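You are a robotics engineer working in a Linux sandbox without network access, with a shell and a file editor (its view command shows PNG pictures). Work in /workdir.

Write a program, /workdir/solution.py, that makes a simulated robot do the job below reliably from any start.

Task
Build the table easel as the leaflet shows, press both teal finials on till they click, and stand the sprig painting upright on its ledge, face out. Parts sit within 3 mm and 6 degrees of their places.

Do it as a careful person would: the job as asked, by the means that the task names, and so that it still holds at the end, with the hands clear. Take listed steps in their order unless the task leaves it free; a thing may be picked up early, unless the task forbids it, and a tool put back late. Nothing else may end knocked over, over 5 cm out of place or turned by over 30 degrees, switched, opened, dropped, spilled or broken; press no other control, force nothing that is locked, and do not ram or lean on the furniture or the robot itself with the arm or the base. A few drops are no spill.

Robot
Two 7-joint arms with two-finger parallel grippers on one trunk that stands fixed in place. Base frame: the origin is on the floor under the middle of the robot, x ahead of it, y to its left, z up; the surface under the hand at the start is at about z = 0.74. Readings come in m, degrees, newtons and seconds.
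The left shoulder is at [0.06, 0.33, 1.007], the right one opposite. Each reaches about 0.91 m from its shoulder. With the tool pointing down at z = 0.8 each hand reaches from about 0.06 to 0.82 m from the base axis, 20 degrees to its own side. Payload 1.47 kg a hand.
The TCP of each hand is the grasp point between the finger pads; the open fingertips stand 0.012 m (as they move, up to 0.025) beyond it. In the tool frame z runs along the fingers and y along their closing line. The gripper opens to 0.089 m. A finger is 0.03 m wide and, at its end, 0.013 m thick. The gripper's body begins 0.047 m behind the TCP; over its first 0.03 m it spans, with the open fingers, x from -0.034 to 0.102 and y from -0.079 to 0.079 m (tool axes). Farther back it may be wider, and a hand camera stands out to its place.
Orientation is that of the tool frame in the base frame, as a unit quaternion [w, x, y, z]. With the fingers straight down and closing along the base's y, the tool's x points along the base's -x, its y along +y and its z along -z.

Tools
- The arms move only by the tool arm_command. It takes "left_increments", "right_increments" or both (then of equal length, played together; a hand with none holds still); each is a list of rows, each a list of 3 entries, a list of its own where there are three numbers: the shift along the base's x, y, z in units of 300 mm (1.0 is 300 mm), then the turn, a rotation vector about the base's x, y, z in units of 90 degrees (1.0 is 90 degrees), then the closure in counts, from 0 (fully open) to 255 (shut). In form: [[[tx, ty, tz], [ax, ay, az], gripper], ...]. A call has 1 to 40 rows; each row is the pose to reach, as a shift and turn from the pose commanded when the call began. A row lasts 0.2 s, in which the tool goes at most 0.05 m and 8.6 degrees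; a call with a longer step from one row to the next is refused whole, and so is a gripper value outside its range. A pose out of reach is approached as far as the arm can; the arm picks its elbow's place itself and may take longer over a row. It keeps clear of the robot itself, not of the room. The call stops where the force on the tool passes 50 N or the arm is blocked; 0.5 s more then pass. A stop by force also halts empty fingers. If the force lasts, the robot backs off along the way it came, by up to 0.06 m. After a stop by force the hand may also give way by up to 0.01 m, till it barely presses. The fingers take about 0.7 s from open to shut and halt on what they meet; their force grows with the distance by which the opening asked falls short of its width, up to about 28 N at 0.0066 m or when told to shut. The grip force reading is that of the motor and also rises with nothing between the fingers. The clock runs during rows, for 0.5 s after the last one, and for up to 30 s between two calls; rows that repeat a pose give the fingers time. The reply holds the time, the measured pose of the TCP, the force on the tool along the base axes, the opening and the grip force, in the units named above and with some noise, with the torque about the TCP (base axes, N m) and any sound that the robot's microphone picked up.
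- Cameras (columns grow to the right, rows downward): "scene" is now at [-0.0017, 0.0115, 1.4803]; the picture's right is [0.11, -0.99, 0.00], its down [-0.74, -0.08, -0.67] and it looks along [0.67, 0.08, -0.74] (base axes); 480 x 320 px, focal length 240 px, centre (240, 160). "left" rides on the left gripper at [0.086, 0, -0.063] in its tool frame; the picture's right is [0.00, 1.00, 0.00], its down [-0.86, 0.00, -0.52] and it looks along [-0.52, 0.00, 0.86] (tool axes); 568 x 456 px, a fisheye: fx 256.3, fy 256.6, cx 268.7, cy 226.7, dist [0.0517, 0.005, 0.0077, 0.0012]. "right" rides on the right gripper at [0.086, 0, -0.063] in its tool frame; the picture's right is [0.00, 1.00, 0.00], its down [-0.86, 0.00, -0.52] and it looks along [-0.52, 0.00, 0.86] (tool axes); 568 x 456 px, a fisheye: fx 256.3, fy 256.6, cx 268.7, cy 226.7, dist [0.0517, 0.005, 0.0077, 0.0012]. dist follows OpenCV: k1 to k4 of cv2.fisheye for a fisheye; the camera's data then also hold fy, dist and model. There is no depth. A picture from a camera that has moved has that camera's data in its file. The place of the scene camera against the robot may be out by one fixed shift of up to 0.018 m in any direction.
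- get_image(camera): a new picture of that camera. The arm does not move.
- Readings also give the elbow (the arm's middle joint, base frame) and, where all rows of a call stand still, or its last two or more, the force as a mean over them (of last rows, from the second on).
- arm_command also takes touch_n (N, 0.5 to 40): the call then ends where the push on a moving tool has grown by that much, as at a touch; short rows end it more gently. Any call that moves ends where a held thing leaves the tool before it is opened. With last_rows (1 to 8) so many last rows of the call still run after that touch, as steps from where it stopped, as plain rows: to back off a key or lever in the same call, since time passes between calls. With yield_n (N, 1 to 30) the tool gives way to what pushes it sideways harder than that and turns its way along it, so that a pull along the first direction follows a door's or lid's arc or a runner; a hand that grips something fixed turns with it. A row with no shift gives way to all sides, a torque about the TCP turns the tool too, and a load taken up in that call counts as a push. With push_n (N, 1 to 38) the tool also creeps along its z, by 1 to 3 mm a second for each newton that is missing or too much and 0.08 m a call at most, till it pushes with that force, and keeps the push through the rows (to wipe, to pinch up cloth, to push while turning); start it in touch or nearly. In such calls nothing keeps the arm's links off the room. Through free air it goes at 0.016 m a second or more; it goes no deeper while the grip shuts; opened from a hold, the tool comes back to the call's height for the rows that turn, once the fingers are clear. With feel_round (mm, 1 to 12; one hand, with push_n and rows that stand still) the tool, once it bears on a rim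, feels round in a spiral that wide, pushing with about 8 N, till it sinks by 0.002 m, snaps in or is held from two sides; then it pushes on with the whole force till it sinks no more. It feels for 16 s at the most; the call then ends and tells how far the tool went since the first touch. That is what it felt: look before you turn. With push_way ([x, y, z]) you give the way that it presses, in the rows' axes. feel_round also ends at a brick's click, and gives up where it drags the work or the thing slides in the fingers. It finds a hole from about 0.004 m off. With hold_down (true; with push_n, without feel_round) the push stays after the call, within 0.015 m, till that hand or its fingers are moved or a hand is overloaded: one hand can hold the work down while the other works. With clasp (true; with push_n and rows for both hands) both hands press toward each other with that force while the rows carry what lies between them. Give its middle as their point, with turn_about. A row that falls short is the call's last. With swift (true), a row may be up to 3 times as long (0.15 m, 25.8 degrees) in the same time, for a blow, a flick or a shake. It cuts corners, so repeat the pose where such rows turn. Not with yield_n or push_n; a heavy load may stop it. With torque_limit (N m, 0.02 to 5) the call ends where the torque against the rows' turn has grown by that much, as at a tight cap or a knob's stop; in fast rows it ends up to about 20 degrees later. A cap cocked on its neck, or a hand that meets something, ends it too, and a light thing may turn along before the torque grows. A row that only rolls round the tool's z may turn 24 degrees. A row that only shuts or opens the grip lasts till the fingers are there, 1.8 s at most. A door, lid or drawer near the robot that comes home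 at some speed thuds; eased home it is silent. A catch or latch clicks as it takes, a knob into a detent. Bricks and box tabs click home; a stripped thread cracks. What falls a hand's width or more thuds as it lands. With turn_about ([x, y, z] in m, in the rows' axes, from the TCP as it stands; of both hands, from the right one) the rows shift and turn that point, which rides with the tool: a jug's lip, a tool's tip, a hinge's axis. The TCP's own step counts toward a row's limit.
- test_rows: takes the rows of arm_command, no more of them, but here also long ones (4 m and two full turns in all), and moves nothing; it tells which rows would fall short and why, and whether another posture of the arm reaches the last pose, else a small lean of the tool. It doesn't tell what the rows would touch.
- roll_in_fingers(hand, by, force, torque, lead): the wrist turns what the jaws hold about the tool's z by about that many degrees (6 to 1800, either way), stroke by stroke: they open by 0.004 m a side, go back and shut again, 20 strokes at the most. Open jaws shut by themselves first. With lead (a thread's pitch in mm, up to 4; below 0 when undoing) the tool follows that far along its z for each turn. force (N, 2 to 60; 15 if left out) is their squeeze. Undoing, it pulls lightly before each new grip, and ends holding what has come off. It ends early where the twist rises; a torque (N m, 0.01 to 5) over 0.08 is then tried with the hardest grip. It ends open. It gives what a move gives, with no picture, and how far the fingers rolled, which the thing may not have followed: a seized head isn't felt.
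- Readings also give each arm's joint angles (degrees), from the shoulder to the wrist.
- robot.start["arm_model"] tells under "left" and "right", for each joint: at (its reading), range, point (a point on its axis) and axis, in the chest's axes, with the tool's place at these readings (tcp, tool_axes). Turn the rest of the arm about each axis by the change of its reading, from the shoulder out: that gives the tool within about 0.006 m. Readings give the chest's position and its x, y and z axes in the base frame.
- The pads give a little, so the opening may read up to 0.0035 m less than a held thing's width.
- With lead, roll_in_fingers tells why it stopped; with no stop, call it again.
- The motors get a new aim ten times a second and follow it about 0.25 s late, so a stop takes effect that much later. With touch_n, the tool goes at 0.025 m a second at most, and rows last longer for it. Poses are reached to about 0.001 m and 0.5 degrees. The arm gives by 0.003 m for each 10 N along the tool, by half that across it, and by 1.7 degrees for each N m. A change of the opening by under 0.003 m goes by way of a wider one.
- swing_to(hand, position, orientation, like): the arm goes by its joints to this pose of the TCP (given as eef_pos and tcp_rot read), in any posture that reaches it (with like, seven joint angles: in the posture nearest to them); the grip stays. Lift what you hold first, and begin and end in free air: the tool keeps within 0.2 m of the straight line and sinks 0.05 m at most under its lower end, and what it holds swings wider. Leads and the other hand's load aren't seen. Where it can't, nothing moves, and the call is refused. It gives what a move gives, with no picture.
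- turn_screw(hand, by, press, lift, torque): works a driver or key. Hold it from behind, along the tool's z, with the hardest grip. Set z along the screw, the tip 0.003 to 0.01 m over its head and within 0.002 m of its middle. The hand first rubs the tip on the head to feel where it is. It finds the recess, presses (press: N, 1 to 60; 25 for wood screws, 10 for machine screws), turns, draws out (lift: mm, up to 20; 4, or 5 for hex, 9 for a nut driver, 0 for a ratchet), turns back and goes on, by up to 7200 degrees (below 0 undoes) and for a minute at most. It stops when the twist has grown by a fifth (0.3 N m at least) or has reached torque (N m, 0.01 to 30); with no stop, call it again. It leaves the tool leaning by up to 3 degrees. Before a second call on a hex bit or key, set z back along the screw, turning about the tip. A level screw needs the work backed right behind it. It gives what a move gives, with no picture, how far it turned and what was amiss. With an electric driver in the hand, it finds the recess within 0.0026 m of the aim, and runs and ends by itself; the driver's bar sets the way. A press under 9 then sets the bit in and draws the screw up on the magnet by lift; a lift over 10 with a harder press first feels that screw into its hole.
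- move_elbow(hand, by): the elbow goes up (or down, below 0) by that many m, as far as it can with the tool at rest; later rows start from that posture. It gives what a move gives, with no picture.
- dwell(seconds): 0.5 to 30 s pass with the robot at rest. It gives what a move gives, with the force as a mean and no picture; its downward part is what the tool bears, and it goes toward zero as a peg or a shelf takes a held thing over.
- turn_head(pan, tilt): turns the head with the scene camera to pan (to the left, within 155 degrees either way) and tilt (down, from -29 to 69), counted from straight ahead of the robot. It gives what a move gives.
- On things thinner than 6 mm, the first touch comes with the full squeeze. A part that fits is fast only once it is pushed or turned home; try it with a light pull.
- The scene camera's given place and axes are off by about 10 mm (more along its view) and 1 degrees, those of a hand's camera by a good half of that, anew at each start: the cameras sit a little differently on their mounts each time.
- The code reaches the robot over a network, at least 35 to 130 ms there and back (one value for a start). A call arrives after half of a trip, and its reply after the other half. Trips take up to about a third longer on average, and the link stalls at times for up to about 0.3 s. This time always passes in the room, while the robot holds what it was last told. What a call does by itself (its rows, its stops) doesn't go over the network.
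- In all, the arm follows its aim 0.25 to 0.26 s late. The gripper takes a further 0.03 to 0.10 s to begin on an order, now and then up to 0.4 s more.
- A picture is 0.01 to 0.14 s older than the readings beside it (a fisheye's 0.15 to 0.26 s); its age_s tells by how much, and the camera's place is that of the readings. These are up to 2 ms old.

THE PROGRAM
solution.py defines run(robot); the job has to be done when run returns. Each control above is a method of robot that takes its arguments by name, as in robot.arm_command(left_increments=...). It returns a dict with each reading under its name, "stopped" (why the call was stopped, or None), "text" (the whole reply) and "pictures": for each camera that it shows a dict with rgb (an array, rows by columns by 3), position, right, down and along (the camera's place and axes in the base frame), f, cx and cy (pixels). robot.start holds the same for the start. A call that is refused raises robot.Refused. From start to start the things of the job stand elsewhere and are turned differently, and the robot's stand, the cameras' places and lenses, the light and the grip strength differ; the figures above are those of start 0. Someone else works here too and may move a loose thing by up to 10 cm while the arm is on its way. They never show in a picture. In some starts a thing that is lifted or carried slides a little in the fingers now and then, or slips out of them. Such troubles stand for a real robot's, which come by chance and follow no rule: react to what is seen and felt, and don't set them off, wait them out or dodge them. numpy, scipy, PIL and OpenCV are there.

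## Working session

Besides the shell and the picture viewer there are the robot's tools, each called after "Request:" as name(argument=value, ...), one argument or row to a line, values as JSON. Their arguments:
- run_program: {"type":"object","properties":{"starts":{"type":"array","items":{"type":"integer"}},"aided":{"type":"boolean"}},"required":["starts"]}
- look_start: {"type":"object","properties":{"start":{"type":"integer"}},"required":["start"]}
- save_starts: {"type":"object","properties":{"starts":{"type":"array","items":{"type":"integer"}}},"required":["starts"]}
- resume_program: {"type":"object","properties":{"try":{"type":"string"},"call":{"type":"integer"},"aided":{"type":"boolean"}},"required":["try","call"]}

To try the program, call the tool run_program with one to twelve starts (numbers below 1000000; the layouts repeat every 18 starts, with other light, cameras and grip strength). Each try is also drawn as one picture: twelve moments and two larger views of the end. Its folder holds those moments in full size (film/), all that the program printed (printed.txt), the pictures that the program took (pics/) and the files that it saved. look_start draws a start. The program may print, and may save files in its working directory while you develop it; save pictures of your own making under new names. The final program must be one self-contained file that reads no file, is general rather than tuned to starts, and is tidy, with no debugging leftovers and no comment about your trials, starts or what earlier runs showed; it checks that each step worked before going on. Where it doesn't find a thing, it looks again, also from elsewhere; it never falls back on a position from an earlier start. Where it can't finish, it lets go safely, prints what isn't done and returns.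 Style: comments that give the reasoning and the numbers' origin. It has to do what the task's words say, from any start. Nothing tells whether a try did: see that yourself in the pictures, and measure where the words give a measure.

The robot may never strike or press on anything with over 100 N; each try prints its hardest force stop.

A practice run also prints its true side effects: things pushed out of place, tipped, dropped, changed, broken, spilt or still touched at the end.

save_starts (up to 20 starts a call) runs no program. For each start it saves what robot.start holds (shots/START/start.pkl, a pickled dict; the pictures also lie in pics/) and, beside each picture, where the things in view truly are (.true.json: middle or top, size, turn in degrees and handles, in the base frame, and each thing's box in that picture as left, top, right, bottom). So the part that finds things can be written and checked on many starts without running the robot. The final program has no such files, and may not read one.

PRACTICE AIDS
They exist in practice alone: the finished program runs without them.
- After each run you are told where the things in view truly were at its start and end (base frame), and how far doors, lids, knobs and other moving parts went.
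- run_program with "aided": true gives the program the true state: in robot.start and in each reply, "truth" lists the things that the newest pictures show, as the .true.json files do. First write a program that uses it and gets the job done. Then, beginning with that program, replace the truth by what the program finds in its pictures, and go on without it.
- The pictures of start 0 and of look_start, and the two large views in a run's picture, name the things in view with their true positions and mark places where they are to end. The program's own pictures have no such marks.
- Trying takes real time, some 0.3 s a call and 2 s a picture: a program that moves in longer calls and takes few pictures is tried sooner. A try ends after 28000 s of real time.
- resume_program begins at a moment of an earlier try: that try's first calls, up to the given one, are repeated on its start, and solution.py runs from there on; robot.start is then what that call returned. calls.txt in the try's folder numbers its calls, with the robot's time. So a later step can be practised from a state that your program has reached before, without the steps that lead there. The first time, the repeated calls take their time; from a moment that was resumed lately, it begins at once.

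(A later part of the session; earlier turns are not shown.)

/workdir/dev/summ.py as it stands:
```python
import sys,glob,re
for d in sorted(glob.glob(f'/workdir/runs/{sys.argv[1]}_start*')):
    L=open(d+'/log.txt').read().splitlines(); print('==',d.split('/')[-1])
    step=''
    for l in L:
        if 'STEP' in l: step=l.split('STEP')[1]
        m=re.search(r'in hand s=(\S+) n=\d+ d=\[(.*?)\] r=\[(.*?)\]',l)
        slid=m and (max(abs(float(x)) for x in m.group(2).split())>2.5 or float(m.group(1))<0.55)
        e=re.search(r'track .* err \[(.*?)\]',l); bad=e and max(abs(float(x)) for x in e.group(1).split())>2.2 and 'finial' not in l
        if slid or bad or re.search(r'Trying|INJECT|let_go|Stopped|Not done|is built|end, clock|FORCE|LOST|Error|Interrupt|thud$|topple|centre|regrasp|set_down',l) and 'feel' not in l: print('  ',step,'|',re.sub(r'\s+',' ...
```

Request:
run_program(
  starts=[18,19,20,21,22,23,24,25,26,27,28,29],
  aided=true,
)

```text
start 18: the program ran to its end; ended at 682 s after 301 calls; force stops 0; side effects: te painting is still touched; picture: runs/024_start18/film.png
truly, at the start (base frame, m): easel side middle [0.582, 0.29, 0.841], turned -90.0 degrees; easel side middle [0.582, -0.09, 0.841], turned -90.0 degrees; easel ledge middle [0.713, 0.4, 0.756], turned 65.0 degrees; easel top rail middle [0.713, -0.035, 0.752], turned 69.0 degrees; sprig painting middle [0.717, -0.18, 0.801], turned -90.0 degrees; teal finial middle [0.758, 0.296, 0.757], turned -90.0 degrees; teal finial middle [0.489, 0.062, 0.757], turned -92.0 degrees; red t-shirt middle [0.612, -0.65, 0.742]
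truly, at the end (base frame, m): easel side middle [0.582, 0.142, 0.843], turned -91.0 degrees; easel side middle [0.582, 0.058, 0.843], turned -90.0 degrees; easel ledge middle [0.55, 0.1, 0.796], turned -90.0 degrees; easel top rail middle [0.607, 0.099, 0.92], turned 90.0 degrees; sprig painting middle [0.72, -0.181, 0.824], turned -89.0 degrees; teal finial middle [0.607, 0.058, 0.938], turned 144.0 degrees; teal finial middle [0.606, 0.142, 0.938], turned -5.0 degrees; blue project board middle [0.642, 0.1, 0.754], turned -90.0 degrees; easel base middle [0.582, 0.1, 0.755], turned -90.0 degrees; table easel leaflet middle [0.912, 0.1, 0.873], turned -90.0 degrees
Trying again: the painting has slid so that the hand has no room.
Trying again: the painting has slid so that the hand has no room.
end, clock

start 19: the program ran to its end; ended at 280 s after 87 calls; force stops 0; side effects: none; picture: runs/024_start19/film.png
truly, at the start (base frame, m): easel side middle [0.532, 0.29, 0.841], turned -90.0 degrees; easel side middle [0.532, -0.09, 0.841], turned -90.0 degrees; easel ledge middle [0.68, 0.302, 0.756], turned 34.0 degrees; easel top rail middle [0.7, 0.168, 0.752], turned -94.0 degrees; sprig painting middle [0.667, -0.18, 0.801], turned -90.0 degrees; teal finial middle [0.471, 0.228, 0.757], turned 158.0 degrees; teal finial middle [0.724, -0.005, 0.757], turned -130.0 degrees; red t-shirt middle [0.562, -0.65, 0.742]; easel base middle [0.532, 0.1, 0.755], turned -90.0 degrees; blue project board middle [0.592, 0.1, 0.754], turned -90.0 degrees
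truly, at the end (base frame, m): easel side middle [0.532, 0.29, 0.841], turned -90.0 degrees; easel side middle [0.607, 0.026, 0.767], turned -42.0 degrees; easel ledge middle [0.68, 0.302, 0.756], turned 34.0 degrees; easel top rail middle [0.7, 0.168, 0.752], turned -94.0 degrees; sprig painting middle [0.667, -0.18, 0.801], turned -90.0 degrees; teal finial middle [0.471, 0.228, 0.757], turned 158.0 degrees; teal finial middle [0.724, -0.005, 0.757], turned -130.0 degrees; red t-shirt middle [0.562, -0.65, 0.742]
INJECT drop of side at row 2/5
Trying again: injected drop.
Trying again: the side cannot be taken where it lies.
Trying again: the side cannot be taken where it lies.
Trying again: the side cannot be taken where it lies.
Stopped: the side cannot be taken where it lies.
Not done: left side, right side, ledge, rail, left finial, right finial, painting.
end, clock

start 20: the program ran to its end; ended at 365 s after 120 calls; force stops 0; side effects: none; picture: runs/024_start20/film.png
truly, at the start (base frame, m): easel side middle [0.481, 0.34, 0.841], turned -90.0 degrees; easel side middle [0.482, -0.04, 0.841], turned -90.0 degrees; easel ledge middle [0.567, 0.464, 0.756], turned 46.0 degrees; easel top rail middle [0.62, -0.012, 0.752], turned 171.0 degrees; sprig painting middle [0.617, -0.13, 0.801], turned -90.0 degrees; teal finial middle [0.553, 0.277, 0.757], turned 41.0 degrees; teal finial middle [0.545, -0.136, 0.757], turned 41.0 degrees; easel base middle [0.482, 0.15, 0.755], turned -90.0 degrees; blue project board middle [0.542, 0.15, 0.754], turned -90.0 degrees
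truly, at the end (base frame, m): easel side middle [0.482, 0.192, 0.843], turned -90.0 degrees; easel side middle [0.481, 0.109, 0.843], turned -90.0 degrees; easel ledge middle [0.57, 0.463, 0.756], turned 46.0 degrees; easel top rail middle [0.62, -0.012, 0.752], turned 171.0 degrees; sprig painting middle [0.617, -0.13, 0.801], turned -90.0 degrees; teal finial middle [0.553, 0.277, 0.757], turned 41.0 degrees; teal finial middle [0.545, -0.136, 0.757], turned 41.0 degrees; blue project board middle [0.542, 0.15, 0.754], turned -90.0 degrees; easel base middle [0.482, 0.15, 0.755], turned -90.0 degrees; red t-shirt middle [0.512, -0.6, 0.742]; table easel leaflet middle [0.812, 0.15, 0.873], turned -90.0 degrees
opped: stopped in row 8 (left hand): the held thing left the tool; the commanded pose is now the measured one.
INJECT drop of ledge at row 22/25
Trying again: injected drop.
Trying again: the left arm stopped: out of reach.
Trying again: the left arm stopped: out of reach.
Trying again: the left arm stopped: out of reach.
Stopped: the left arm stopped: out of reach.
Not done: ledge, rail, left finial, right finial, painting.
end, clock

start 21: the program ran to its end; ended at 584 s after 204 calls; force stops 0; side effects: none; picture: runs/024_start21/film.png
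truly, at the start (base frame, m): easel side middle [0.531, 0.14, 0.841], turned -90.0 degrees; easel side middle [0.532, -0.24, 0.841], turned -90.0 degrees; easel ledge middle [0.537, 0.32, 0.756], turned 30.0 degrees; easel top rail middle [0.731, 0.261, 0.752], turned -86.0 degrees; sprig painting middle [0.667, -0.33, 0.801], turned -90.0 degrees; teal finial middle [0.519, 0.062, 0.757], turned 120.0 degrees; teal finial middle [0.744, -0.318, 0.757], turned 93.0 degrees; easel base middle [0.532, -0.05, 0.755], turned -90.0 degrees; red t-shirt middle [0.562, -0.8, 0.742]; blue project board middle [0.592, -0.05, 0.754], turned -90.0 degrees
truly, at the end (base frame, m): easel side middle [0.531, -0.008, 0.843], turned -90.0 degrees; easel side middle [0.532, -0.092, 0.843], turned -89.0 degrees; easel ledge middle [0.499, -0.05, 0.796], turned -89.0 degrees; easel top rail middle [0.556, -0.05, 0.92], turned -90.0 degrees; sprig painting middle [0.517, -0.05, 0.848], turned -90.0 degrees; teal finial middle [0.556, -0.008, 0.938], turned 133.0 degrees; teal finial middle [0.556, -0.092, 0.938], turned -168.0 degrees
The easel is built and the painting stands on it.
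end, clock

start 22: the program ran to its end; ended at 801 s after 260 calls; force stops 0; side effects: te ledge on the floor; picture: runs/024_start22/film.png
truly, at the start (base frame, m): easel side middle [0.431, 0.14, 0.841], turned -90.0 degrees; easel side middle [0.432, -0.24, 0.841], turned -90.0 degrees; easel ledge middle [0.312, 0.273, 0.75], turned 89.0 degrees; easel top rail middle [0.628, 0.192, 0.752], turned 97.0 degrees; sprig painting middle [0.567, -0.33, 0.801], turned -90.0 degrees; teal finial middle [0.497, 0.212, 0.757], turned -106.0 degrees; teal finial middle [0.352, -0.385, 0.757], turned 23.0 degrees; easel base middle [0.432, -0.05, 0.755], turned -90.0 degrees; blue project board middle [0.492, -0.05, 0.754], turned -90.0 degrees; table easel leaflet middle [0.767, -0.057, 0.873], turned -90.0 degrees
truly, at the end (base frame, m): easel side middle [0.431, -0.008, 0.843], turned -90.0 degrees; easel side middle [0.432, -0.092, 0.843], turned -89.0 degrees; easel ledge middle [0.316, 0.127, 0.007], turned -175.0 degrees; easel top rail middle [0.628, 0.192, 0.752], turned 97.0 degrees; sprig painting middle [0.567, -0.33, 0.801], turned -90.0 degrees; teal finial middle [0.497, 0.212, 0.757], turned -106.0 degrees; teal finial middle [0.352, -0.385, 0.757], turned 23.0 degrees; easel base middle [0.432, -0.05, 0.755], turned -90.0 degrees; blue project board middle [0.492, -0.05, 0.754], turned -90.0 degrees
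INJECT drop of ledge at row 29/32
Trying again: injected drop.
Trying again: the ledge cannot be found.
end, clock

start 23: the program ran to its end; ended at 587 s after 215 calls; force stops 0; side effects: none; picture: runs/024_start23/film.png
truly, at the start (base frame, m): easel side middle [0.531, 0.19, 0.841], turned -90.0 degrees; easel side middle [0.532, -0.19, 0.841], turned -90.0 degrees; easel ledge middle [0.458, 0.278, 0.756], turned 26.0 degrees; easel top rail middle [0.671, -0.051, 0.752], turned 36.0 degrees; sprig painting middle [0.667, -0.28, 0.801], turned -90.0 degrees; teal finial middle [0.735, 0.24, 0.757], turned 11.0 degrees; teal finial middle [0.63, -0.213, 0.757], turned 28.0 degrees; red t-shirt middle [0.562, -0.75, 0.742]; easel base middle [0.532, 0.0, 0.755], turned -90.0 degrees
truly, at the end (base frame, m): easel side middle [0.532, 0.042, 0.843], turned -90.0 degrees; easel side middle [0.532, -0.041, 0.843], turned -90.0 degrees; easel ledge middle [0.5, 0.0, 0.796], turned -90.0 degrees; easel top rail middle [0.557, 0.0, 0.92], turned 90.0 degrees; sprig painting middle [0.518, 0.0, 0.848], turned -90.0 degrees; teal finial middle [0.557, 0.042, 0.938], turned -97.0 degrees; teal finial middle [0.557, -0.041, 0.938], turned -8.0 degrees
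Trying again: the finial is gone.
The easel is built and the painting stands on it.
end, clock

start 24: the program ran to its end; ended at 800 s after 273 calls; force stops 0; side effects: te knob0 on the floor; picture: runs/024_start24/film.png
truly, at the start (base frame, m): easel side middle [0.481, 0.29, 0.841], turned -90.0 degrees; easel side middle [0.482, -0.09, 0.841], turned -90.0 degrees; easel ledge middle [0.65, 0.186, 0.756], turned 98.0 degrees; easel top rail middle [0.348, 0.164, 0.746], turned 87.0 degrees; sprig painting middle [0.617, -0.18, 0.801], turned -90.0 degrees; teal finial middle [0.349, 0.35, 0.751], turned 33.0 degrees; teal finial middle [0.579, -0.055, 0.757], turned -24.0 degrees; easel base middle [0.482, 0.1, 0.755], turned -90.0 degrees; blue project board middle [0.542, 0.1, 0.754], turned -90.0 degrees; red t-shirt middle [0.512, -0.65, 0.742]; table easel leaflet middle [0.812, 0.1, 0.873], turned -90.0 degrees
truly, at the end (base frame, m): easel side middle [0.481, 0.142, 0.843], turned -90.0 degrees; easel side middle [0.482, 0.059, 0.843], turned -90.0 degrees; easel ledge middle [0.45, 0.1, 0.797], turned -90.0 degrees; easel top rail middle [0.505, 0.101, 0.92], turned 90.0 degrees; sprig painting middle [0.617, -0.18, 0.801], turned -90.0 degrees; teal finial middle [0.506, 0.142, 0.938], turned -90.0 degrees; easel base middle [0.482, 0.1, 0.755], turned -90.0 degrees; blue project board middle [0.542, 0.1, 0.754], turned -90.0 degrees; table easel leaflet middle [0.812, 0.1, 0.873], turned -90.0 degrees; red t-shirt middle [0.512, -0.65, 0.742]
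Trying again: the ledge is gone.
INJECT drop of ledge at row 19/22
Trying again: the robot refused: row 1 steps farther than a row can; nothing moved.
INJECT drop of finial at row 17/20
Trying again: injected drop.
end, clock

start 25: the program ran to its end; ended at 766 s after 289 calls; force stops 0; side effects: te painting is still touched; picture: runs/024_start25/film.png
truly, at the start (base frame, m): easel side middle [0.531, 0.34, 0.841], turned -90.0 degrees; easel side middle [0.532, -0.04, 0.841], turned -90.0 degrees; easel ledge middle [0.569, 0.518, 0.756], turned -164.0 degrees; easel top rail middle [0.5, 0.011, 0.752], turned 178.0 degrees; sprig painting middle [0.667, -0.13, 0.801], turned -90.0 degrees; teal finial middle [0.669, 0.239, 0.757], turned -103.0 degrees; teal finial middle [0.393, 0.011, 0.751], turned 122.0 degrees; easel base middle [0.532, 0.15, 0.755], turned -90.0 degrees; blue project board middle [0.592, 0.15, 0.754], turned -90.0 degrees
truly, at the end (base frame, m): easel side middle [0.532, 0.192, 0.843], turned -90.0 degrees; easel side middle [0.532, 0.108, 0.843], turned -90.0 degrees; easel ledge middle [0.5, 0.15, 0.796], turned -90.0 degrees; easel top rail middle [0.557, 0.15, 0.92], turned 91.0 degrees; sprig painting middle [0.501, 0.15, 0.864], turned -90.0 degrees; teal finial middle [0.557, 0.192, 0.938], turned 174.0 degrees; teal finial middle [0.557, 0.108, 0.938], turned 82.0 degrees; easel base middle [0.533, 0.15, 0.755], turned -90.0 degrees; blue project board middle [0.592, 0.15, 0.754], turned -90.0 degrees; table easel leaflet middle [0.862, 0.15, 0.873], turned -90.0 degrees
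INJECT drop of side at row 3/6
Trying again: injected drop.
Trying again: the rail is gone.
INJECT drop of finial at row 2/5
Trying again: injected drop.
end, clock

start 26: the program ran to its end; ended at 650 s after 191 calls; force stops 0; side effects: none; picture: runs/024_start26/film.png
truly, at the start (base frame, m): easel side middle [0.431, 0.29, 0.841], turned -90.0 degrees; easel side middle [0.432, -0.09, 0.841], turned -90.0 degrees; easel ledge middle [0.445, 0.393, 0.756], turned -17.0 degrees; easel top rail middle [0.411, -0.02, 0.752], turned -168.0 degrees; sprig painting middle [0.567, -0.18, 0.801], turned -90.0 degrees; teal finial middle [0.318, 0.104, 0.751], turned 18.0 degrees; teal finial middle [0.431, -0.176, 0.757], turned 168.0 degrees; blue project board middle [0.492, 0.1, 0.754], turned -90.0 degrees; easel base middle [0.432, 0.1, 0.755], turned -90.0 degrees; table easel leaflet middle [0.762, 0.1, 0.873], turned -90.0 degrees
truly, at the end (base frame, m): easel side middle [0.431, 0.142, 0.843], turned -90.0 degrees; easel side middle [0.592, 0.088, 0.752], turned 83.0 degrees; easel ledge middle [0.445, 0.393, 0.756], turned -17.0 degrees; easel top rail middle [0.411, -0.02, 0.752], turned -168.0 degrees; sprig painting middle [0.567, -0.18, 0.801], turned -90.0 degrees; teal finial middle [0.318, 0.104, 0.751], turned 18.0 degrees; teal finial middle [0.431, -0.176, 0.757], turned 168.0 degrees; red t-shirt middle [0.462, -0.65, 0.742]
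INJECT drop of side at row 8/11
Trying again: injected drop.
INJECT drop of side at row 4/7
Trying again: injected drop.
Trying again: the side has slid so that the hand has no room.
Trying again: the left hand met something.
Trying again: the side is gone.
Trying again: the side cannot be taken where it lies.
Trying again: the side cannot be taken where it lies.
Trying again: the side cannot be taken where it lies.
Stopped: the side cannot be taken where it lies.
Not done: right side, ledge, rail, left finial, right finial, painting.
end, clock

start 27: the program did not end by itself; ended at 147 s after 51 calls; force stops 0; side effects: te side0 is still touched; picture: runs/024_start27/film.png
truly, at the start (base frame, m): easel side middle [0.482, 0.19, 0.841], turned -90.0 degrees; easel side middle [0.482, -0.19, 0.841], turned -90.0 degrees; easel ledge middle [0.481, 0.373, 0.756], turned -117.0 degrees; easel top rail middle [0.668, -0.033, 0.752], turned 107.0 degrees; sprig painting middle [0.617, -0.28, 0.801], turned -90.0 degrees; teal finial middle [0.353, 0.07, 0.751], turned -127.0 degrees; teal finial middle [0.613, -0.158, 0.757], turned 126.0 degrees; easel base middle [0.482, 0.0, 0.755], turned -90.0 degrees; blue project board middle [0.542, 0.0, 0.754], turned -90.0 degrees; table easel leaflet middle [0.812, 0.0, 0.873], turned -90.0 degrees
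truly, at the end (base frame, m): easel side middle [0.482, 0.042, 0.859], turned -90.0 degrees; easel side middle [0.482, -0.19, 0.841], turned -90.0 degrees; easel ledge middle [0.481, 0.373, 0.756], turned -117.0 degrees; easel top rail middle [0.668, -0.033, 0.752], turned 107.0 degrees; sprig painting middle [0.617, -0.28, 0.801], turned -90.0 degrees; teal finial middle [0.353, 0.07, 0.751], turned -127.0 degrees; teal finial middle [0.613, -0.158, 0.757], turned 126.0 degrees; easel base middle [0.482, 0.0, 0.755], turned -90.0 degrees; blue project board middle [0.542, 0.0, 0.754], turned -90.0 degrees; table easel leaflet middle [0.812, 0.0, 0.873], turned -90.0 degrees

start 28: the program ran to its end; ended at 774 s after 302 calls; force stops 0; side effects: none; picture: runs/024_start28/film.png
truly, at the start (base frame, m): easel side middle [0.531, 0.24, 0.841], turned -90.0 degrees; easel side middle [0.532, -0.14, 0.841], turned -90.0 degrees; easel ledge middle [0.703, 0.274, 0.756], turned -120.0 degrees; easel top rail middle [0.669, 0.023, 0.752], turned 98.0 degrees; sprig painting middle [0.667, -0.23, 0.801], turned -90.0 degrees; teal finial middle [0.442, 0.084, 0.757], turned -63.0 degrees; teal finial middle [0.527, -0.254, 0.757], turned 178.0 degrees; red t-shirt middle [0.562, -0.7, 0.742]
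truly, at the end (base frame, m): easel side middle [0.532, 0.092, 0.843], turned -90.0 degrees; easel side middle [0.532, 0.008, 0.843], turned -90.0 degrees; easel ledge middle [0.5, 0.05, 0.796], turned -90.0 degrees; easel top rail middle [0.492, 0.047, 0.813], turned 77.0 degrees; sprig painting middle [0.667, -0.23, 0.801], turned -90.0 degrees; teal finial middle [0.442, 0.084, 0.757], turned -63.0 degrees; teal finial middle [0.527, -0.254, 0.757], turned 178.0 degrees; easel base middle [0.532, 0.05, 0.755], turned -90.0 degrees; blue project board middle [0.592, 0.05, 0.754], turned -90.0 degrees; table easel leaflet middle [0.862, 0.05, 0.873], turned -90.0 degrees
INJECT drop of side at row 5/8
Trying again: injected drop.
Trying again: the side does not go into its place.
INJECT drop of ledge at row 1/4
Trying again: injected drop.
INJECT drop of rail at row 11/14
Trying again: injected drop.
end, clock

start 29: the program ran to its end; ended at 661 s after 215 calls; force stops 0; side effects: none; picture: runs/024_start29/film.png
truly, at the start (base frame, m): easel side middle [0.431, 0.29, 0.841], turned -90.0 degrees; easel side middle [0.432, -0.09, 0.841], turned -90.0 degrees; easel ledge middle [0.569, 0.445, 0.756], turned -23.0 degrees; easel top rail middle [0.586, 0.154, 0.752], turned -102.0 degrees; sprig painting middle [0.567, -0.18, 0.801], turned -90.0 degrees; teal finial middle [0.41, 0.338, 0.757], turned -46.0 degrees; teal finial middle [0.548, -0.096, 0.757], turned 132.0 degrees; easel base middle [0.432, 0.1, 0.755], turned -90.0 degrees; blue project board middle [0.492, 0.1, 0.754], turned -90.0 degrees; table easel leaflet middle [0.764, 0.096, 0.873], turned -90.0 degrees
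truly, at the end (base frame, m): easel side middle [0.431, 0.142, 0.843], turned -90.0 degrees; easel side middle [0.432, 0.058, 0.843], turned -90.0 degrees; easel ledge middle [0.399, 0.1, 0.796], turned -90.0 degrees; easel top rail middle [0.455, 0.1, 0.92], turned -90.0 degrees; sprig painting middle [0.567, -0.18, 0.801], turned -90.0 degrees; teal finial middle [0.456, 0.142, 0.938], turned -49.0 degrees; teal finial middle [0.526, -0.032, 0.757], turned -89.0 degrees; red t-shirt middle [0.462, -0.65, 0.742]
INJECT drop of rail at row 10/13
Trying again: injected drop.
pped: stopped in row 9 (right hand): the held thing left the tool; the commanded pose is now the measured one.
Trying again: the finial cannot be taken where it lies.
Trying again: the finial cannot be taken where it lies.
Trying again: the finial cannot be taken where it lies.
Stopped: the finial cannot be taken where it lies.
Not done: right finial, painting.
end, clock
```

```bash
cd /workdir; python dev/summ.py 024 2>&1 | cut -c1-170 | awk '!s[$0]++' | head -150; for d in runs/024*; do tail -1 $d/log.txt; done
```

```text
== 024_start18
    painting | [1004s c166 p49] track painting in hand s=0.78 n=78 d=[-0.3 -0.1 -2.5] r=[ 0.1 -1.2 0.1] err [-0.7 0.6 3.8] yaw -0.5
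    painting | [1011s c168 p50] track painting in hand s=0.73 n=74 d=[ 0.4 -0.1 -0. ] r=[0. 0.2 0. ] err [-1.1 0.8 3.7] yaw -0.6
    painting | [1024s c171 p51] track painting in hand s=0.72 n=74 d=[-0. -0. -0.1] r=[-0. -0.1 0. ] err [-0.9 0.7 3.8] yaw -0.6
    painting | [1036s c174 p52] track painting in hand s=0.76 n=73 d=[-0.2 0.1 -1.7] r=[ 0. -0.8 -0.1] err [0.3 0.1 5.8] yaw -0.5
    painting | [1051s c177 p53] track painting in hand s=0.66 n=68 d=[ 0.6 -0. 0.2] r=[-0.1 0.5 0. ] err [-0.8 0.3 5.9] yaw -0.4
    painting | [1064s c180 p54] track painting in hand s=0.76 n=71 d=[ 0.9 0. -2.2] r=[-0.1 -0.2 -0.3] err [-0.3 2.6 8.3] yaw -0.2
    painting | [1078s c183 p55] track painting in hand s=0.74 n=66 d=[-0. -0. -0.2] r=[ 0. -0.1 -0. ] err [-0.7 1.9 8.3] yaw -0.8
    painting | [1098s c186 p56] track painting in hand s=0.70 n=64 d=[-0.7 0.5 -1.2] r=[-0.5 -0.9 -0.1] err [0. 1.2 8.9] yaw -0.7
    painting | [1110s c189 p57] track painting in hand s=0.70 n=60 d=[-0.6 0.1 -1.8] r=[-0.1 -1.2 -0.1] err [-0. 0.5 11. ] yaw -0.6
    painting | Trying again: the painting has slid so that the hand has no room.
    painting | [1119s c191 p58] track painting in hand s=0.71 n=60 d=[-0. 0.1 0.6] r=[-0.1 0.1 -0. ] err [-0.1 0.9 10.4] yaw -0.5
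    painting | [1119s c191 p58] set_down
    painting | [1132s c193 p59] track painting in hand s=0.56 n=62 d=[ 0.3 -0.1 10.3] r=[0. 0.4 0.4] err [ 0.1 1.3 -0.3] yaw -0.7
    painting | [1252s c221 p67] track painting in hand s=0.76 n=78 d=[ 0. 0.1 -1.7] r=[-0.1 -0.6 0. ] err [-0.6 1.3 2.8] yaw -1.3
    painting | [1269s c226 p68] track painting in hand s=0.69 n=76 d=[-0.7 0.2 -0. ] r=[-0.2 -0.5 0. ] err [0.1 0.8 3.3] yaw -1.4
    painting | [1280s c229 p69] track painting in hand s=0.77 n=74 d=[-0.1 0. -1.8] r=[ 0. -0.8 -0.2] err [-0.9 0.1 4.8] yaw -1.2
    painting | [1288s c231 p70] track painting in hand s=0.73 n=68 d=[-0. 0.1 -1.6] r=[-0.2 -0.6 -0. ] err [0.3 0. 6.7] yaw -1.2
    painting | [1306s c237 p71] track painting in hand s=0.67 n=70 d=[ 1.1 -0. -0.1] r=[-0.1 0.8 -0.1] err [0.1 1.5 6.9] yaw -1.1
    painting | [1318s c240 p72] track painting in hand s=0.78 n=67 d=[ 0.6 -0. -1.6] r=[ 0.1 -0.2 -0.2] err [-0.4 2. 8.8] yaw -0.6
    painting | [1325s c242 p73] track painting in hand s=0.79 n=66 d=[ 0.2 -0. -0.5] r=[ 0.1 -0.1 -0.1] err [-0.3 2.2 9.2] yaw -0.5
    painting | [1335s c244 p74] track painting in hand s=0.81 n=65 d=[ 0. 0. -0.3] r=[ 0. -0.1 -0. ] err [-0.8 2.5 9.3] yaw -0.5
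    painting | [1344s c246 p75] track painting in hand s=0.79 n=67 d=[0.2 0. 0.4] r=[-0. 0.3 -0. ] err [0.1 2.8 8.5] yaw -0.5
    painting | [1344s c246 p75] set_down
    painting | [1357s c248 p76] track painting in hand s=0.62 n=68 d=[-1.5 -0.3 7.8] r=[ 0.2 -0.8 0.4] err [-0.8 1. 0.1] yaw -1.4
    painting | [1403s c262 p81] track painting in hand s=0.65 n=74 d=[ 0.6 0. -5. ] r=[ 0.1 0.6 -0. ] err [-0.6 0.4 5. ] yaw -1.0
    painting | [1410s c264 p82] track painting in hand s=0.67 n=71 d=[ 0. -0.1 -0. ] r=[0.1 0. 0.1] err [-0.7 0.8 5.7] yaw -1.1
    painting | [1430s c270 p83] track painting in hand s=0.69 n=68 d=[-0.4 -0. 0.1] r=[ 0. -0.6 0. ] err [-1.2 1. 4.7] yaw -1.1
    painting | [1438s c273 p84] track painting in hand s=0.73 n=71 d=[-0.3 0. 0.8] r=[-0. 0.1 -0.1] err [-1.1 0.6 4.1] yaw -1.0
    painting | [1453s c279 p85] track painting in hand s=0.68 n=70 d=[ 0. 0. -0.1] r=[-0. -0. 0.] err [-0.5 0.6 4.1] yaw -1.0
    painting | [1460s c282 p86] track painting in hand s=0.71 n=75 d=[-0. -0. 0.2] r=[0.1 0.1 0. ] err [-0.5 0.3 3.9] yaw -1.0
    painting | [1472s c288 p87] track painting in hand s=0.68 n=69 d=[-0. -0. -0.2] r=[-0. -0.1 0.1] err [-0.3 0.9 4.3] yaw -1.2
    painting | [1479s c291 p88] track painting in hand s=0.70 n=74 d=[ 0.1 0. -0. ] r=[ 0. 0. -0.1] err [-1.2 0.6 3.6] yaw -1.2
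    painting | [1492s c297 p89] track painting in hand s=0.65 n=69 d=[-0.1 0. -0.2] r=[-0.1 -0.1 0. ] err [-1.2 0.3 4.4] yaw -1.0
    painting | [1499s c300 p90] track painting in hand s=0.69 n=71 d=[0. 0.1 0.2] r=[-0.1 0.1 -0. ] err [-0.6 0.8 3.8] yaw -1.0
    painting |  self.set_down()
    painting |  File "solution.py", line 1724, in set_down
    painting |  if _t.time()-_D['t0']>_D.get('cap',1500): raise KeyboardInterrupt('dev time cap')
    painting | KeyboardInterrupt: dev time cap
    painting | [1501s c302 p90] end, clock 682.3
== 024_start19
    |  side LOST 
    left side | [474s c46 p16] INJECT drop of side at row 2/5 [532. -63.1 891.6]
    left side | Trying again: injected drop.
    left side | [578s c67 p24] regrasp
    left side | Trying again: the side cannot be taken where it lies.
    left side | [612s c73 p27] regrasp
    left side | [644s c79 p30] regrasp
    left side | [683s c85 p33] regrasp
    left side | Stopped: the side cannot be taken where it lies.
    left side | Not done: left side, right side, ledge, rail, left finial, right finial, painting.
    left side | [692s c87 p33] end, clock 280.2
== 024_start20
    ledge | Trying again: the left arm stopped: stopped in row 8 (left hand): the held thing left the tool; the commanded pose is now the measured one.
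    ledge | [753s c104 p36] INJECT drop of ledge at row 22/25 [479.5 228.6 965.8]
    ledge | Trying again: injected drop.
    ledge | Trying again: the left arm stopped: out of reach.
    ledge | Stopped: the left arm stopped: out of reach.
    ledge | Not done: ledge, rail, left finial, right finial, painting.
    ledge | [813s c120 p39] end, clock 365.1
== 024_start21
    ledge | [659s c89 p27] track ledge in hand s=0.58 n=224 d=[-0.4 -0.2 0.4] r=[-0. -0.3 0. ] err [ 0.1 0.6 -2.4] yaw -0.0
    painting | [1126s c189 p58] centre
    painting | The easel is built and the painting stands on it.
    painting | [1212s c204 p61] end, clock 583.9
== 024_start22
    ledge | [648s c93 p28] INJECT drop of ledge at row 29/32 [399.7 -50.7 900.8]
    ledge | [660s c94 p28] heard: thud
    ledge |  ledge LOST
    ledge | Trying again: the ledge cannot be found.
    ledge |  if _t.time()-_D['t0']>_D.get('cap',1500): raise KeyboardInterrupt('dev time cap')
    ledge | KeyboardInterrupt: dev time cap
    ledge | [1500s c261 p105] end, clock 801.0
== 024_start23
    left finial | Trying again: the finial is gone.
    left finial | [883s c138 p41] track finial in hand s=0.91 n=47 d=[ 1.9 0.7 -2.7] r=[-0.4 -0.5 0. ] err [-0.6 0.3 1.6] yaw -83.2
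    painting | [1223s c215 p64] end, clock 587.1
== 024_start24
    ledge | Trying again: the ledge is gone.
    ledge | [693s c103 p32] INJECT drop of ledge at row 19/22 [531.7 180.5 966.1]
    ledge | Trying again: the robot refused: row 1 steps farther than a row can; nothing moved.
    ledge | [699s c105 p33] set_down
    right finial | [1062s c185 p55] INJECT drop of finial at row 17/20 [403.5 111.5 947.4]
    right finial | [1074s c186 p55] heard: thud
    right finial | [1077s c187 p55] heard: thud, thud
    right finial | Trying again: injected drop.
    right finial | [1118s c196 p58] track side s=0.67 n=327 d=[-1. 0.5 -5.8] r=[-0.5 0.3 -0.2] err [-1.3 -0.2 -5.7] yaw -0.0
    right finial |  finial LOST
    right finial |  if _t.time()-_D['t0']>_D.get('cap',1500): raise KeyboardInterrupt('dev time cap')
    right finial | KeyboardInterrupt: dev time cap
    right finial | [1504s c274 p95] end, clock 799.2
== 024_start25
    right side | [525s c61 p21] INJECT drop of side at row 3/6 [531.6 8.4 891.7]
    right side | Trying again: injected drop.
    right side | [624s c82 p29] regrasp
    right side | [654s c90 p31] set_down
    right side | [691s c101 p33] regrasp
    right side | [722s c108 p35] set_down
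    rail | Trying again: the rail is gone.
    right finial | [1289s c236 p72] INJECT drop of finial at row 2/5 [391.4 10.4 834.3]
    painting | [1501s c290 p88] end, clock 765.8
== 024_start26
    left side | [491s c45 p16] INJECT drop of side at row 8/11 [432.2 141.7 875.8]
    left side | [505s c48 p17] track side in hand s=0.69 n=122 d=[-3. 0.1 4.7] r=[0.1 2.7 0.1] err [-0.7 -0.6 29.1] yaw 0.3
    left side | [505s c48 p17] set_down
    left side | [516s c50 p18] track side in hand s=0.80 n=124 d=[-1.1 0.1 27.7] r=[-0. -4.5 -0. ] err [ 0.4 -0.4 0.7] yaw 0.3
    left side | [604s c72 p25] track side in hand s=0.87 n=120 d=[-0.3 0.3 11.9] r=[-0. -0.4 0. ] err [-0.2 -0.7 0.4] yaw 0.2
    left side | [614s c74 p26] track side in hand s=0.85 n=123 d=[0.8 0.1 4.6] r=[-0. 1.1 -0.1] err [ 0.1 -0.3 0.2] yaw 0.3
    right side | [676s c90 p30] INJECT drop of side at row 4/7 [431.5 -16.3 889.7]
    right side | [780s c112 p38] regrasp
    right side | [812s c120 p40] set_down
    right side | [826s c122 p41] track side in hand s=0.78 n=171 d=[4.3 0.5 0.6] r=[-1.3 -3.4 0.1] err [ 0.7 0.2 -0.2] yaw 11.1
    right side | Trying again: the side has slid so that the hand has no room.
    right side | [831s c123 p42] set_down
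    right side | [834s c123 p42] let_go
    right side | Trying again: the left hand met something.
    right side | Trying again: the side is gone.
    right side | [1087s c171 p60] regrasp
    right side | Trying again: the side cannot be taken where it lies.
    right side | [1128s c177 p63] regrasp
    right side | [1170s c183 p66] regrasp
    right side | [1205s c189 p69] regrasp
    right side | Stopped: the side cannot be taken where it lies.
    right side | Not done: right side, ledge, rail, left finial, right finial, painting.
    right side | [1217s c191 p69] end, clock 649.5
== 024_start27
== 024_start28
    right side | [516s c64 p21] INJECT drop of side at row 5/8 [531.9 -41.7 891.7]
    right side | [618s c85 p29] regrasp
    right side | [662s c95 p31] set_down
    right side | Trying again: the side does not go into its place.
    right side | [967s c174 p53] set_down
    ledge | [1240s c243 p71] INJECT drop of ledge at row 1/4 [702.5 274.3 812.2]
    rail | [1453s c291 p86] INJECT drop of rail at row 11/14 [555.7 50.3 962.5]
    rail | [1463s c292 p86] heard: thud
    rail | Trying again: injected drop.
    rail |  if _t.time()-_D['t0']>_D.get('cap',1500): raise KeyboardInterrupt('dev time cap')
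    rail | KeyboardInterrupt: dev time cap
    rail | [1505s c303 p89] end, clock 772.7
== 024_start29
    rail | [750s c106 p33] INJECT drop of rail at row 10/13 [520. 127.1 961.5]
    rail | [759s c107 p33] heard: thud
    right finial | Trying again: the right arm stopped: stopped in row 9 (right hand): the held thing left the tool; the commanded pose is now the measured one.
    right finial | [1130s c185 p56] track side s=0.70 n=305 d=[-1.2 0.2 -6.2] r=[-0. 0.4 0.1] err [-1.4 0.4 -6.9] yaw 0.3
    right finial | [1195s c195 p61] regrasp
    right finial | Trying again: the finial cannot be taken where it lies.
    right finial | [1236s c201 p64] regrasp
    right finial | [1281s c207 p67] regrasp
    right finial | [1324s c213 p70] track side s=0.69 n=321 d=[-1. 0.2 -6.4] r=[0.1 0.3 0.4] err [-1.3 0.4 -7.1] yaw 0.6
    right finial | [1325s c213 p70] regrasp
[1501s c302 p90] end, clock 682.3
[692s c87 p33] end, clock 280.2
[813s c120 p39] end, clock 365.1
[1212s c204 p61] end, clock 583.9
[1500s c261 p105] end, clock 801.0
[1223s c215 p64] end, clock 587.1
[1504s c274 p95] end, clock 799.2
[1501s c290 p88] end, clock 765.8
[1217s c191 p69] end, clock 649.5
[308s c49 p17]     track base s=0.92 n=281 d=[-0.5 -1.2 -0.1] r=[-0.  -0.   0.1] 
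[1505s c303 p89] end, clock 772.7
[1340s c215 p70] end, clock 660.6
```

```bash
cd /workdir; tail -5 runs/024_start27/printed.txt; tail -3 runs/024_start27/calls.txt; ls runs/024_start27; free -m; nproc; cat /sys/fs/cgroup/memory.max /sys/fs/cgroup/memory.peak /sys/fs/cgroup/memory.events 2>/dev/null; df -h /workdir | tail -1; du -sh runs
```

```text
49 143.3 s get_image
50 146.1 s arm_command
51 146.7 s get_image
calls.txt
film
film.png
log.txt
pics
printed.txt
solution.py
               total        used        free      shared  buff/cache   available
Mem:            3991         408        3346          13         496        3583
Swap:              0           0           0
2
/dev/vda        252G  3.2G   78G   4% /
1.8G	runs
```

```bash
cd /workdir; grep -A32 "STEP painting" runs/024_start18/log.txt | head -44 | cut -c1-190; echo; grep -A40 "STEP painting" runs/024_start21/log.txt | cut -c1-250;  grep -A40 "STEP painting" runs/024_start23/log.txt | cut -c1-190
```

```text
[941s c152 p45] STEP painting
[942s c152 p45]   pick painting right at [ 716.  -180.3  860.2] lean 0 roll -78 grasp [  0.    0.  109.2] open 30 cost 0.3
[959s c156 p46]     track painting s=0.66 n=96 d=[ 1.6  0.1 -0.1] r=[ 0.   0.  -0.4] 
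[967s c159 p47]     track painting s=0.71 n=123 d=[ 0.2  0.3 -0.1] r=[0.  0.  0.4] 
[973s c161 p47]   gripped w=12.1 dq=[-13.   2.  22.  -1. -18.   2.   8.]
[995s c164 p48]     track painting in hand s=0.70 n=77 d=[ 1.  -0.2 -0.4] r=[0.2 0.3 0.8] err [0.5 0.6 1.6] yaw -1.0
[995s c164 p48]     track base s=0.66 n=680 d=[ 1.2 -1.5  0.3] r=[-0.2  0.3 -0.3] 
[1004s c166 p49]     track painting in hand s=0.78 n=78 d=[-0.3 -0.1 -2.5] r=[ 0.1 -1.2  0.1] err [-0.7  0.6  3.8] yaw -0.5
[1004s c166 p49]     track base s=0.64 n=642 d=[-0.6 -0.2  0.2] r=[-0.2  0.2 -0.1] 
[1011s c168 p50]     track painting in hand s=0.73 n=74 d=[ 0.4 -0.1 -0. ] r=[0.  0.2 0. ] err [-1.1  0.8  3.7] yaw -0.6
[1012s c168 p50]     track base s=0.66 n=633 d=[-0.4  0.   0.2] r=[-0.   0.  -0.1] 
[1019s c170 p50]     feel 5N -> True short by [-1.   0.4 16.8] F=[ 0.  -0.3 -0.3] 
[1024s c171 p51]     track painting in hand s=0.72 n=74 d=[-0.  -0.  -0.1] r=[-0.  -0.1  0. ] err [-0.9  0.7  3.8] yaw -0.6
[1025s c171 p51]     track base s=0.66 n=635 d=[ 0.1 -0.2  0.2] r=[ 0.1  0.  -0.1] 
[1036s c174 p52]     track painting in hand s=0.76 n=73 d=[-0.2  0.1 -1.7] r=[ 0.  -0.8 -0.1] err [0.3 0.1 5.8] yaw -0.5
[1037s c174 p52]     track base s=0.67 n=637 d=[0.2 0.2 0.1] r=[-0.1  0.   0. ] 
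[1047s c176 p52]     feel 5N -> True short by [-0.2 -0.1 17.1] F=[-1.2  0.4  1.6] 
[1051s c177 p53]     track painting in hand s=0.66 n=68 d=[ 0.6 -0.   0.2] r=[-0.1  0.5  0. ] err [-0.8  0.3  5.9] yaw -0.4
[1052s c177 p53]     track base s=0.69 n=633 d=[ 0.  -0.3  0.2] r=[0. 0. 0.] 
[1064s c180 p54]     track painting in hand s=0.76 n=71 d=[ 0.9  0.  -2.2] r=[-0.1 -0.2 -0.3] err [-0.3  2.6  8.3] yaw -0.2
[1065s c180 p54]     track base s=0.70 n=629 d=[-0.2  0.7  0.2] r=[ 0.1  0.  -0. ] 
[1073s c182 p54]     feel 5N -> True short by [ 0.4  0.3 19.5] F=[ 0.  -0.5  0.8] 
[1078s c183 p55]     track painting in hand s=0.74 n=66 d=[-0.  -0.  -0.2] r=[ 0.  -0.1 -0. ] err [-0.7  1.9  8.3] yaw -0.8
[1081s c183 p55]     track base s=0.69 n=632 d=[ 0.2 -0.2 -0. ] r=[-0. -0.  0.] 
[1098s c186 p56]     track painting in hand s=0.70 n=64 d=[-0.7  0.5 -1.2] r=[-0.5 -0.9 -0.1] err [0.  1.2 8.9] yaw -0.7
[1098s c186 p56]     track base s=0.70 n=635 d=[-0.2 -0.3 -0. ] r=[-0.1  0.  -0.1] 
[1106s c188 p56]     feel 5N -> True short by [-0.2  0.9 20.7] F=[-0.2 -0.7  1. ] 
[1110s c189 p57]     track painting in hand s=0.70 n=60 d=[-0.6  0.1 -1.8] r=[-0.1 -1.2 -0.1] err [-0.   0.5 11. ] yaw -0.6
[1110s c189 p57]     track base s=0.67 n=623 d=[0.1 0.5 0.3] r=[-0.1  0.1 -0.1] 
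Trying again: the painting has slid so that the hand has no room.
[1115s c190 p57]   recover
[1119s c191 p58]     track painting in hand s=0.71 n=60 d=[-0.   0.1  0.6] r=[-0.1  0.1 -0. ] err [-0.1  0.9 10.4] yaw -0.5
[1119s c191 p58]   set_down
--
[1199s c209 p63] STEP painting
[1199s c209 p63]   pick painting right at [ 716.9 -180.1  858.9] lean 0 roll -77 grasp [  0.    0.  109.2] open 30 cost 0.3
[1214s c212 p64]   confirm painting True 0.81 tilt 0 head 1 err [ 0.8 -0.8 -0.8] yaw -0.4
[1222s c215 p65]     track painting s=0.77 n=120 d=[ 0.4 -0.2 -0. ] r=[-0.   0.   0.2] 
[1225s c216 p65]   gripped w=12.2 dq=[-13.   2.  23.  -1. -19.   2.   9.]
[1242s c219 p66]     track painting in hand s=0.76 n=82 d=[ 2.  -0.6 -1.9] r=[0.7 0.8 0.9] err [-0.   1.1  1.1] yaw -0.9
[1243s c219 p66]     track base s=0.67 n=677 d=[ 0.6 -0.8 -0.4] r=[ 0.1  0.1 -0.1] 
[1252s c221 p67]     track painting in hand s=0.76 n=78 d=[ 0.   0.1 -1.7] r=[-0.1 -0.6  0. ] err [-0.6  1.3  2.8] yaw -1.3
[1253s c221 p67]     track base s=0.68 n=634 d=[ 0.  -0.1  0.2] r=[-0.   0.  -0.2] 
[1265s c225 p67]     feel 5N -> True short by [-0.1  0.2 16.6] F=[-1.2  0.   1.6] 

[930s c148 p44] STEP painting
[930s c148 p44]   pick painting right at [ 667.2 -329.6  857.7] lean 0 roll -90 grasp [  0.    0.  109.2] open 30 cost 0.1
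[940s c151 p45]     track painting s=0.79 n=88 d=[-0.2 -0.1 -0.1] r=[-0.  -0.  -0.2] 
[949s c154 p46]     track painting s=0.74 n=96 d=[ 0.1 -0.1 -0.1] r=[-0.   0.   0.2] 
[952s c155 p46]   gripped w=12.1 dq=[-11.   1.  14.  -0.  -9.   1.   5.]
[968s c158 p47]     track painting in hand s=0.78 n=57 d=[-0.2  0.1  0.1] r=[-0.  -0.1 -0.1] err [ 0.4 -0.8 -1. ] yaw 0.4
[969s c158 p47]     track base s=0.64 n=616 d=[ 1.  -0.6  0.3] r=[-0.1  0.  -0.2] 
[977s c160 p48]     track painting in hand s=0.90 n=55 d=[-0.5 -0.   0.3] r=[-0.  -0.4  0. ] err [ 0.6 -1.4 -1.8] yaw 0.4
[977s c160 p48]     track base s=0.68 n=577 d=[ 0.4 -0.   0.2] r=[-0.  -0.  -0.1] 
[985s c162 p48]     feel 5N -> True short by [ 0.3  0.6 14.8] F=[-1.7  0.4 -0.7] 
[989s c163 p49]     track painting in hand s=0.90 n=55 d=[-0.2  0.   0.1] r=[-0.  -0.1  0. ] err [-0.2 -1.7 -1.6] yaw -0.1
[990s c163 p49]     track base s=0.67 n=565 d=[ 0.2 -0.4  0.2] r=[-0.   0.  -0.1] 
[1001s c166 p50]     track painting in hand s=0.90 n=55 d=[ 0. -0.  0.] r=[ 0.   0.1 -0. ] err [-0.5 -0.9 -2.1] yaw -0.3
[1002s c166 p50]     track base s=0.70 n=570 d=[-0.3  0.   0.1] r=[-0.  -0.  -0.2] 
[1012s c169 p50]     feel 5N -> True short by [ 0.2  0.8 13.7] F=[-0.5  0.1  0.4] 
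[1016s c170 p51]     track painting in hand s=0.90 n=55 d=[-0.1 -0.   0. ] r=[ 0.  -0.1  0. ] err [ 0.3 -1.5 -1.8] yaw -0.1
[1017s c170 p51]     track base s=0.69 n=565 d=[0.3 0.3 0.7] r=[-0.1  0.1  0.1] 
[1017s c170 p51]   tip_back
[1032s c173 p51]     feel 5N -> False short by [0.  0.2 0.5] F=[0.  0.3 0.5] 
[1037s c174 p51]   release
[1043s c176 p52]     track base s=0.62 n=683 d=[ 0.3  0.  -0.2] r=[ 0.1 -0.1  0.4] 
[1043s c176 p52]     track painting s=0.89 n=113 d=[0.8 4.7 1.5] r=[-5.9 -2.5 -0.1] err [1.5 1.9 1.3] yaw -1.7
[1043s c176 p52]   audit
[1080s c183 p55]     track base s=0.67 n=2600 d=[-0.9  0.1 -0.3] r=[ 0.1  0.2 -0.1] 
[1080s c183 p55]     track painting s=0.88 n=315 d=[-0.4  3.1 -0.8] r=[ 0.1 -0.4  0. ] err [-0.4  0.3 -1.3] yaw 0.3
[1080s c183 p55]     track finial s=0.77 n=175 d=[-0.1 -0.1  0.2] r=[ 0.1  0.  -0. ] err [ 0.3  0.4 -1.1] yaw 78.2
[1080s c183 p55]     track finial s=0.79 n=175 d=[-0.2  0.1  0.2] r=[-0.1  0.1 -0. ] err [-0.1  0.5 -1.2] yaw -42.8
[1081s c183 p55]     track rail s=0.81 n=407 d=[ 0.2 -0.3 -0.1] r=[ 0.3 -0.4  0.1] err [ 0.4  0.1 -1. ] yaw 0.3
[1081s c183 p55]     track ledge s=0.77 n=380 d=[-0.5  0.4 -1. ] r=[0.1 0.  0.5] err [ 0.3  0.4 -1.2] yaw -0.2
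[1081s c183 p55]     track side s=0.81 n=171 d=[-0.3 -0.2 -0.6] r=[0.1 0.1 0.6] err [-0.2  0.1 -1.4] yaw -0.2
[1081s c183 p55]     track side s=0.85 n=89 d=[-0.   0.2 -0.1] r=[-0.1  0.2 -0.2] err [ 0.7  0.5 -0.9] yaw 0.1
[1081s c183 p55]    truth: l side [531.  -8. 843.] y-90 t0; l side [532. -92. 843.] y-89 t0;  ledge [499. -50. 796.] y-89 t0; p rail [556. -50. 920.] y-90 t0; inting [517. -47. 848.] y-90 t72; finial [556.  -8. 938.] y133 t0; finial [556. -92. 938.] 
[1081s c183 p55]   audit
[1119s c189 p58]     track base s=0.73 n=2587 d=[ 0.1 -0.3 -0.3] r=[-0.1  0.  -0. ] 
[1119s c189 p58]     track painting s=0.87 n=283 d=[-0.5 -0.1 -0.7] r=[-0.1 -0.4 -0.1] err [-0.3  0.1 -1.4] yaw 0.1
[1120s c189 p58]     track finial s=0.76 n=175 d=[-0.2 -0.   0.3] r=[ 0.   0.1 -0. ] err [ 0.4  0.4 -1.3] yaw 78.2
[1121s c189 p58]     track finial s=0.82 n=172 d=[-0.3  0.1  0.2] r=[-1.5  2.6  0. ] err [-0.1  0.5 -1.6] yaw -42.8
[1122s c189 p58]     track rail s=0.81 n=407 d=[ 0.2 -0.3 -0.2] r=[ 0.  -0.3  0. ] err [ 0.6  0.1 -1.3] yaw 0.3
[1124s c189 p58]     track ledge s=0.75 n=394 d=[-0.4  0.5 -0.8] r=[-0.3 -0.   0.5] err [ 0.5  0.3 -1.2] yaw -0.3
[1125s c189 p58]     track side s=0.81 n=170 d=[-0.4 -0.2 -0.5] r=[0.  0.  0.4] err [-0.1 -0.1 -1.5] yaw -0.4
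[1126s c189 p58]     track side s=0.87 n=91 d=[ 0.   0.2 -0.1] r=[-0.   0.  -0.1] err [ 1.   0.3 -1.3] yaw 0.2
[1050s c177 p53] STEP painting
[1050s c177 p53]   pick painting right at [ 666.9 -279.9  858.2] lean 0 roll -85 grasp [  0.    0.  109.2] open 30 cost 0.1
[1060s c180 p54]     track painting s=0.81 n=90 d=[ 0.2  0.3 -0.1] r=[-0.   0.   0.1] 
[1069s c183 p55]     track painting s=0.82 n=108 d=[-0.4 -0.1  0.1] r=[-0.  -0.  -0.4] 
[1077s c186 p55]   gripped w=12.0 dq=[-31.   8.  42.  -1. -29.   5.  17.]
[1094s c189 p56]     track painting in hand s=0.79 n=66 d=[ 0.7  0.2 -0.3] r=[ 0.   0.4 -0.1] err [-0.2  1.1 -0.3] yaw -0.2
[1095s c189 p56]     track base s=0.75 n=674 d=[ 0.5 -0.3  0.1] r=[-0.  -0.  -0.1] 
[1103s c191 p57]     track painting in hand s=0.81 n=65 d=[-0.3  0.   0.1] r=[-0.  -0.2 -0. ] err [ 0.3  0.1 -0.4] yaw -0.2
[1103s c191 p57]     track base s=0.73 n=644 d=[-0.1 -0.3  0.2] r=[-0.  0.  0.] 
[1109s c192 p57]     feel 5N -> True short by [ 0.   0.  14.4] F=[-0.6 -0.2  0.7] 
[1113s c193 p58]     track painting in hand s=0.84 n=64 d=[-0.6  0.   0.3] r=[ 0.  -0.3  0.1] err [ 0.4  0.2 -0.1] yaw -0.2
[1114s c193 p58]     track base s=0.71 n=625 d=[0.1 0.1 0.5] r=[-0.1  0.1  0. ] 
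[1125s c196 p59]     track painting in hand s=0.87 n=62 d=[-0.1  0.2  0.2] r=[-0.3  0.   0.1] err [ 1.  -0.4 -1.4] yaw -0.3
[1126s c196 p59]     track base s=0.71 n=641 d=[ 0.1  0.1 -0. ] r=[-0.  -0.1  0.1] 
[1138s c200 p59]     feel 5N -> True short by [ 0.3 -0.3 13.5] F=[-0.4 -0.8  1.5] 
[1142s c201 p60]     track painting in hand s=0.92 n=64 d=[-0.1  0.1  0.1] r=[-0.1 -0.1  0. ] err [ 1.3 -0.9 -0.6] yaw -0.2
[1143s c201 p60]     track base s=0.70 n=619 d=[ 0.3 -0.4  0.4] r=[-0.   0.1 -0.1] 
[1143s c201 p60]   tip_back
[1158s c204 p60]     feel 5N -> False short by [-0.2 -0.4 -0.1] F=[ 0.2  0.4 -0.2] 
[1163s c205 p60]   release
[1170s c207 p61]     track base s=0.67 n=708 d=[-0.7  0.3  0.2] r=[ 0.  -0.1  0.1] 
[1170s c207 p61]     track painting s=0.79 n=112 d=[-0.6  0.3  0. ] r=[ 0.2 -0.5  0.1] err [-0.5  0.   0.6] yaw -0.0
[1170s c207 p61]   audit
[1209s c214 p64]     track base s=0.71 n=2666 d=[-0.3  0.5 -0.6] r=[ 0.1 -0.  -0. ] 
[1210s c214 p64]     track painting s=0.79 n=287 d=[-0.4 -0.4 -0.6] r=[-0.  -0.6 -0.2] err [-0.7  0.1 -0.6] yaw -0.4
[1210s c214 p64]     track finial s=0.77 n=175 d=[-0.2  0.3  0.4] r=[ 0.  0. -0.] err [-0.2 -0.6 -0.5] yaw -82.2
[1210s c214 p64]     track finial s=0.78 n=180 d=[-0.3 -0.2  0.3] r=[-0.   0.1  0. ] err [-0.1 -0.  -0.7] yaw 6.8
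[1211s c214 p64]     track rail s=0.78 n=407 d=[ 0.3 -0.  -0.3] r=[ 0.1 -0.3  0. ] err [ 0.3  0.1 -0.8] yaw -0.2
[1211s c214 p64]     track ledge s=0.75 n=442 d=[-0.4  0.1 -0.9] r=[-0.  -0.1  0.1] err [-0.1  0.2 -0.6] yaw -0.0
[1212s c214 p64]     track side s=0.86 n=168 d=[-0.   0.3 -0.4] r=[-0.1  0.  -0.1] err [ 0.4 -0.6 -0.7] yaw -0.2
[1212s c214 p64]     track side s=0.90 n=99 d=[ 0. -0. -0.] r=[-0.  -0.1 -0.5] err [ 0.8  0.1 -0.5] yaw -0.6
[1212s c214 p64]    truth: l side [532.  42. 843.] y-90 t0; l side [532. -41. 843.] y-90 t0;  ledge [500.   0. 796.] y-90 t0; p rail [557.   0. 920.] y90 t0; inting [518.   0. 848.] y-90 t72
The easel is built and the painting stands on it.
[1223s c215 p64] end, clock 587.1
```

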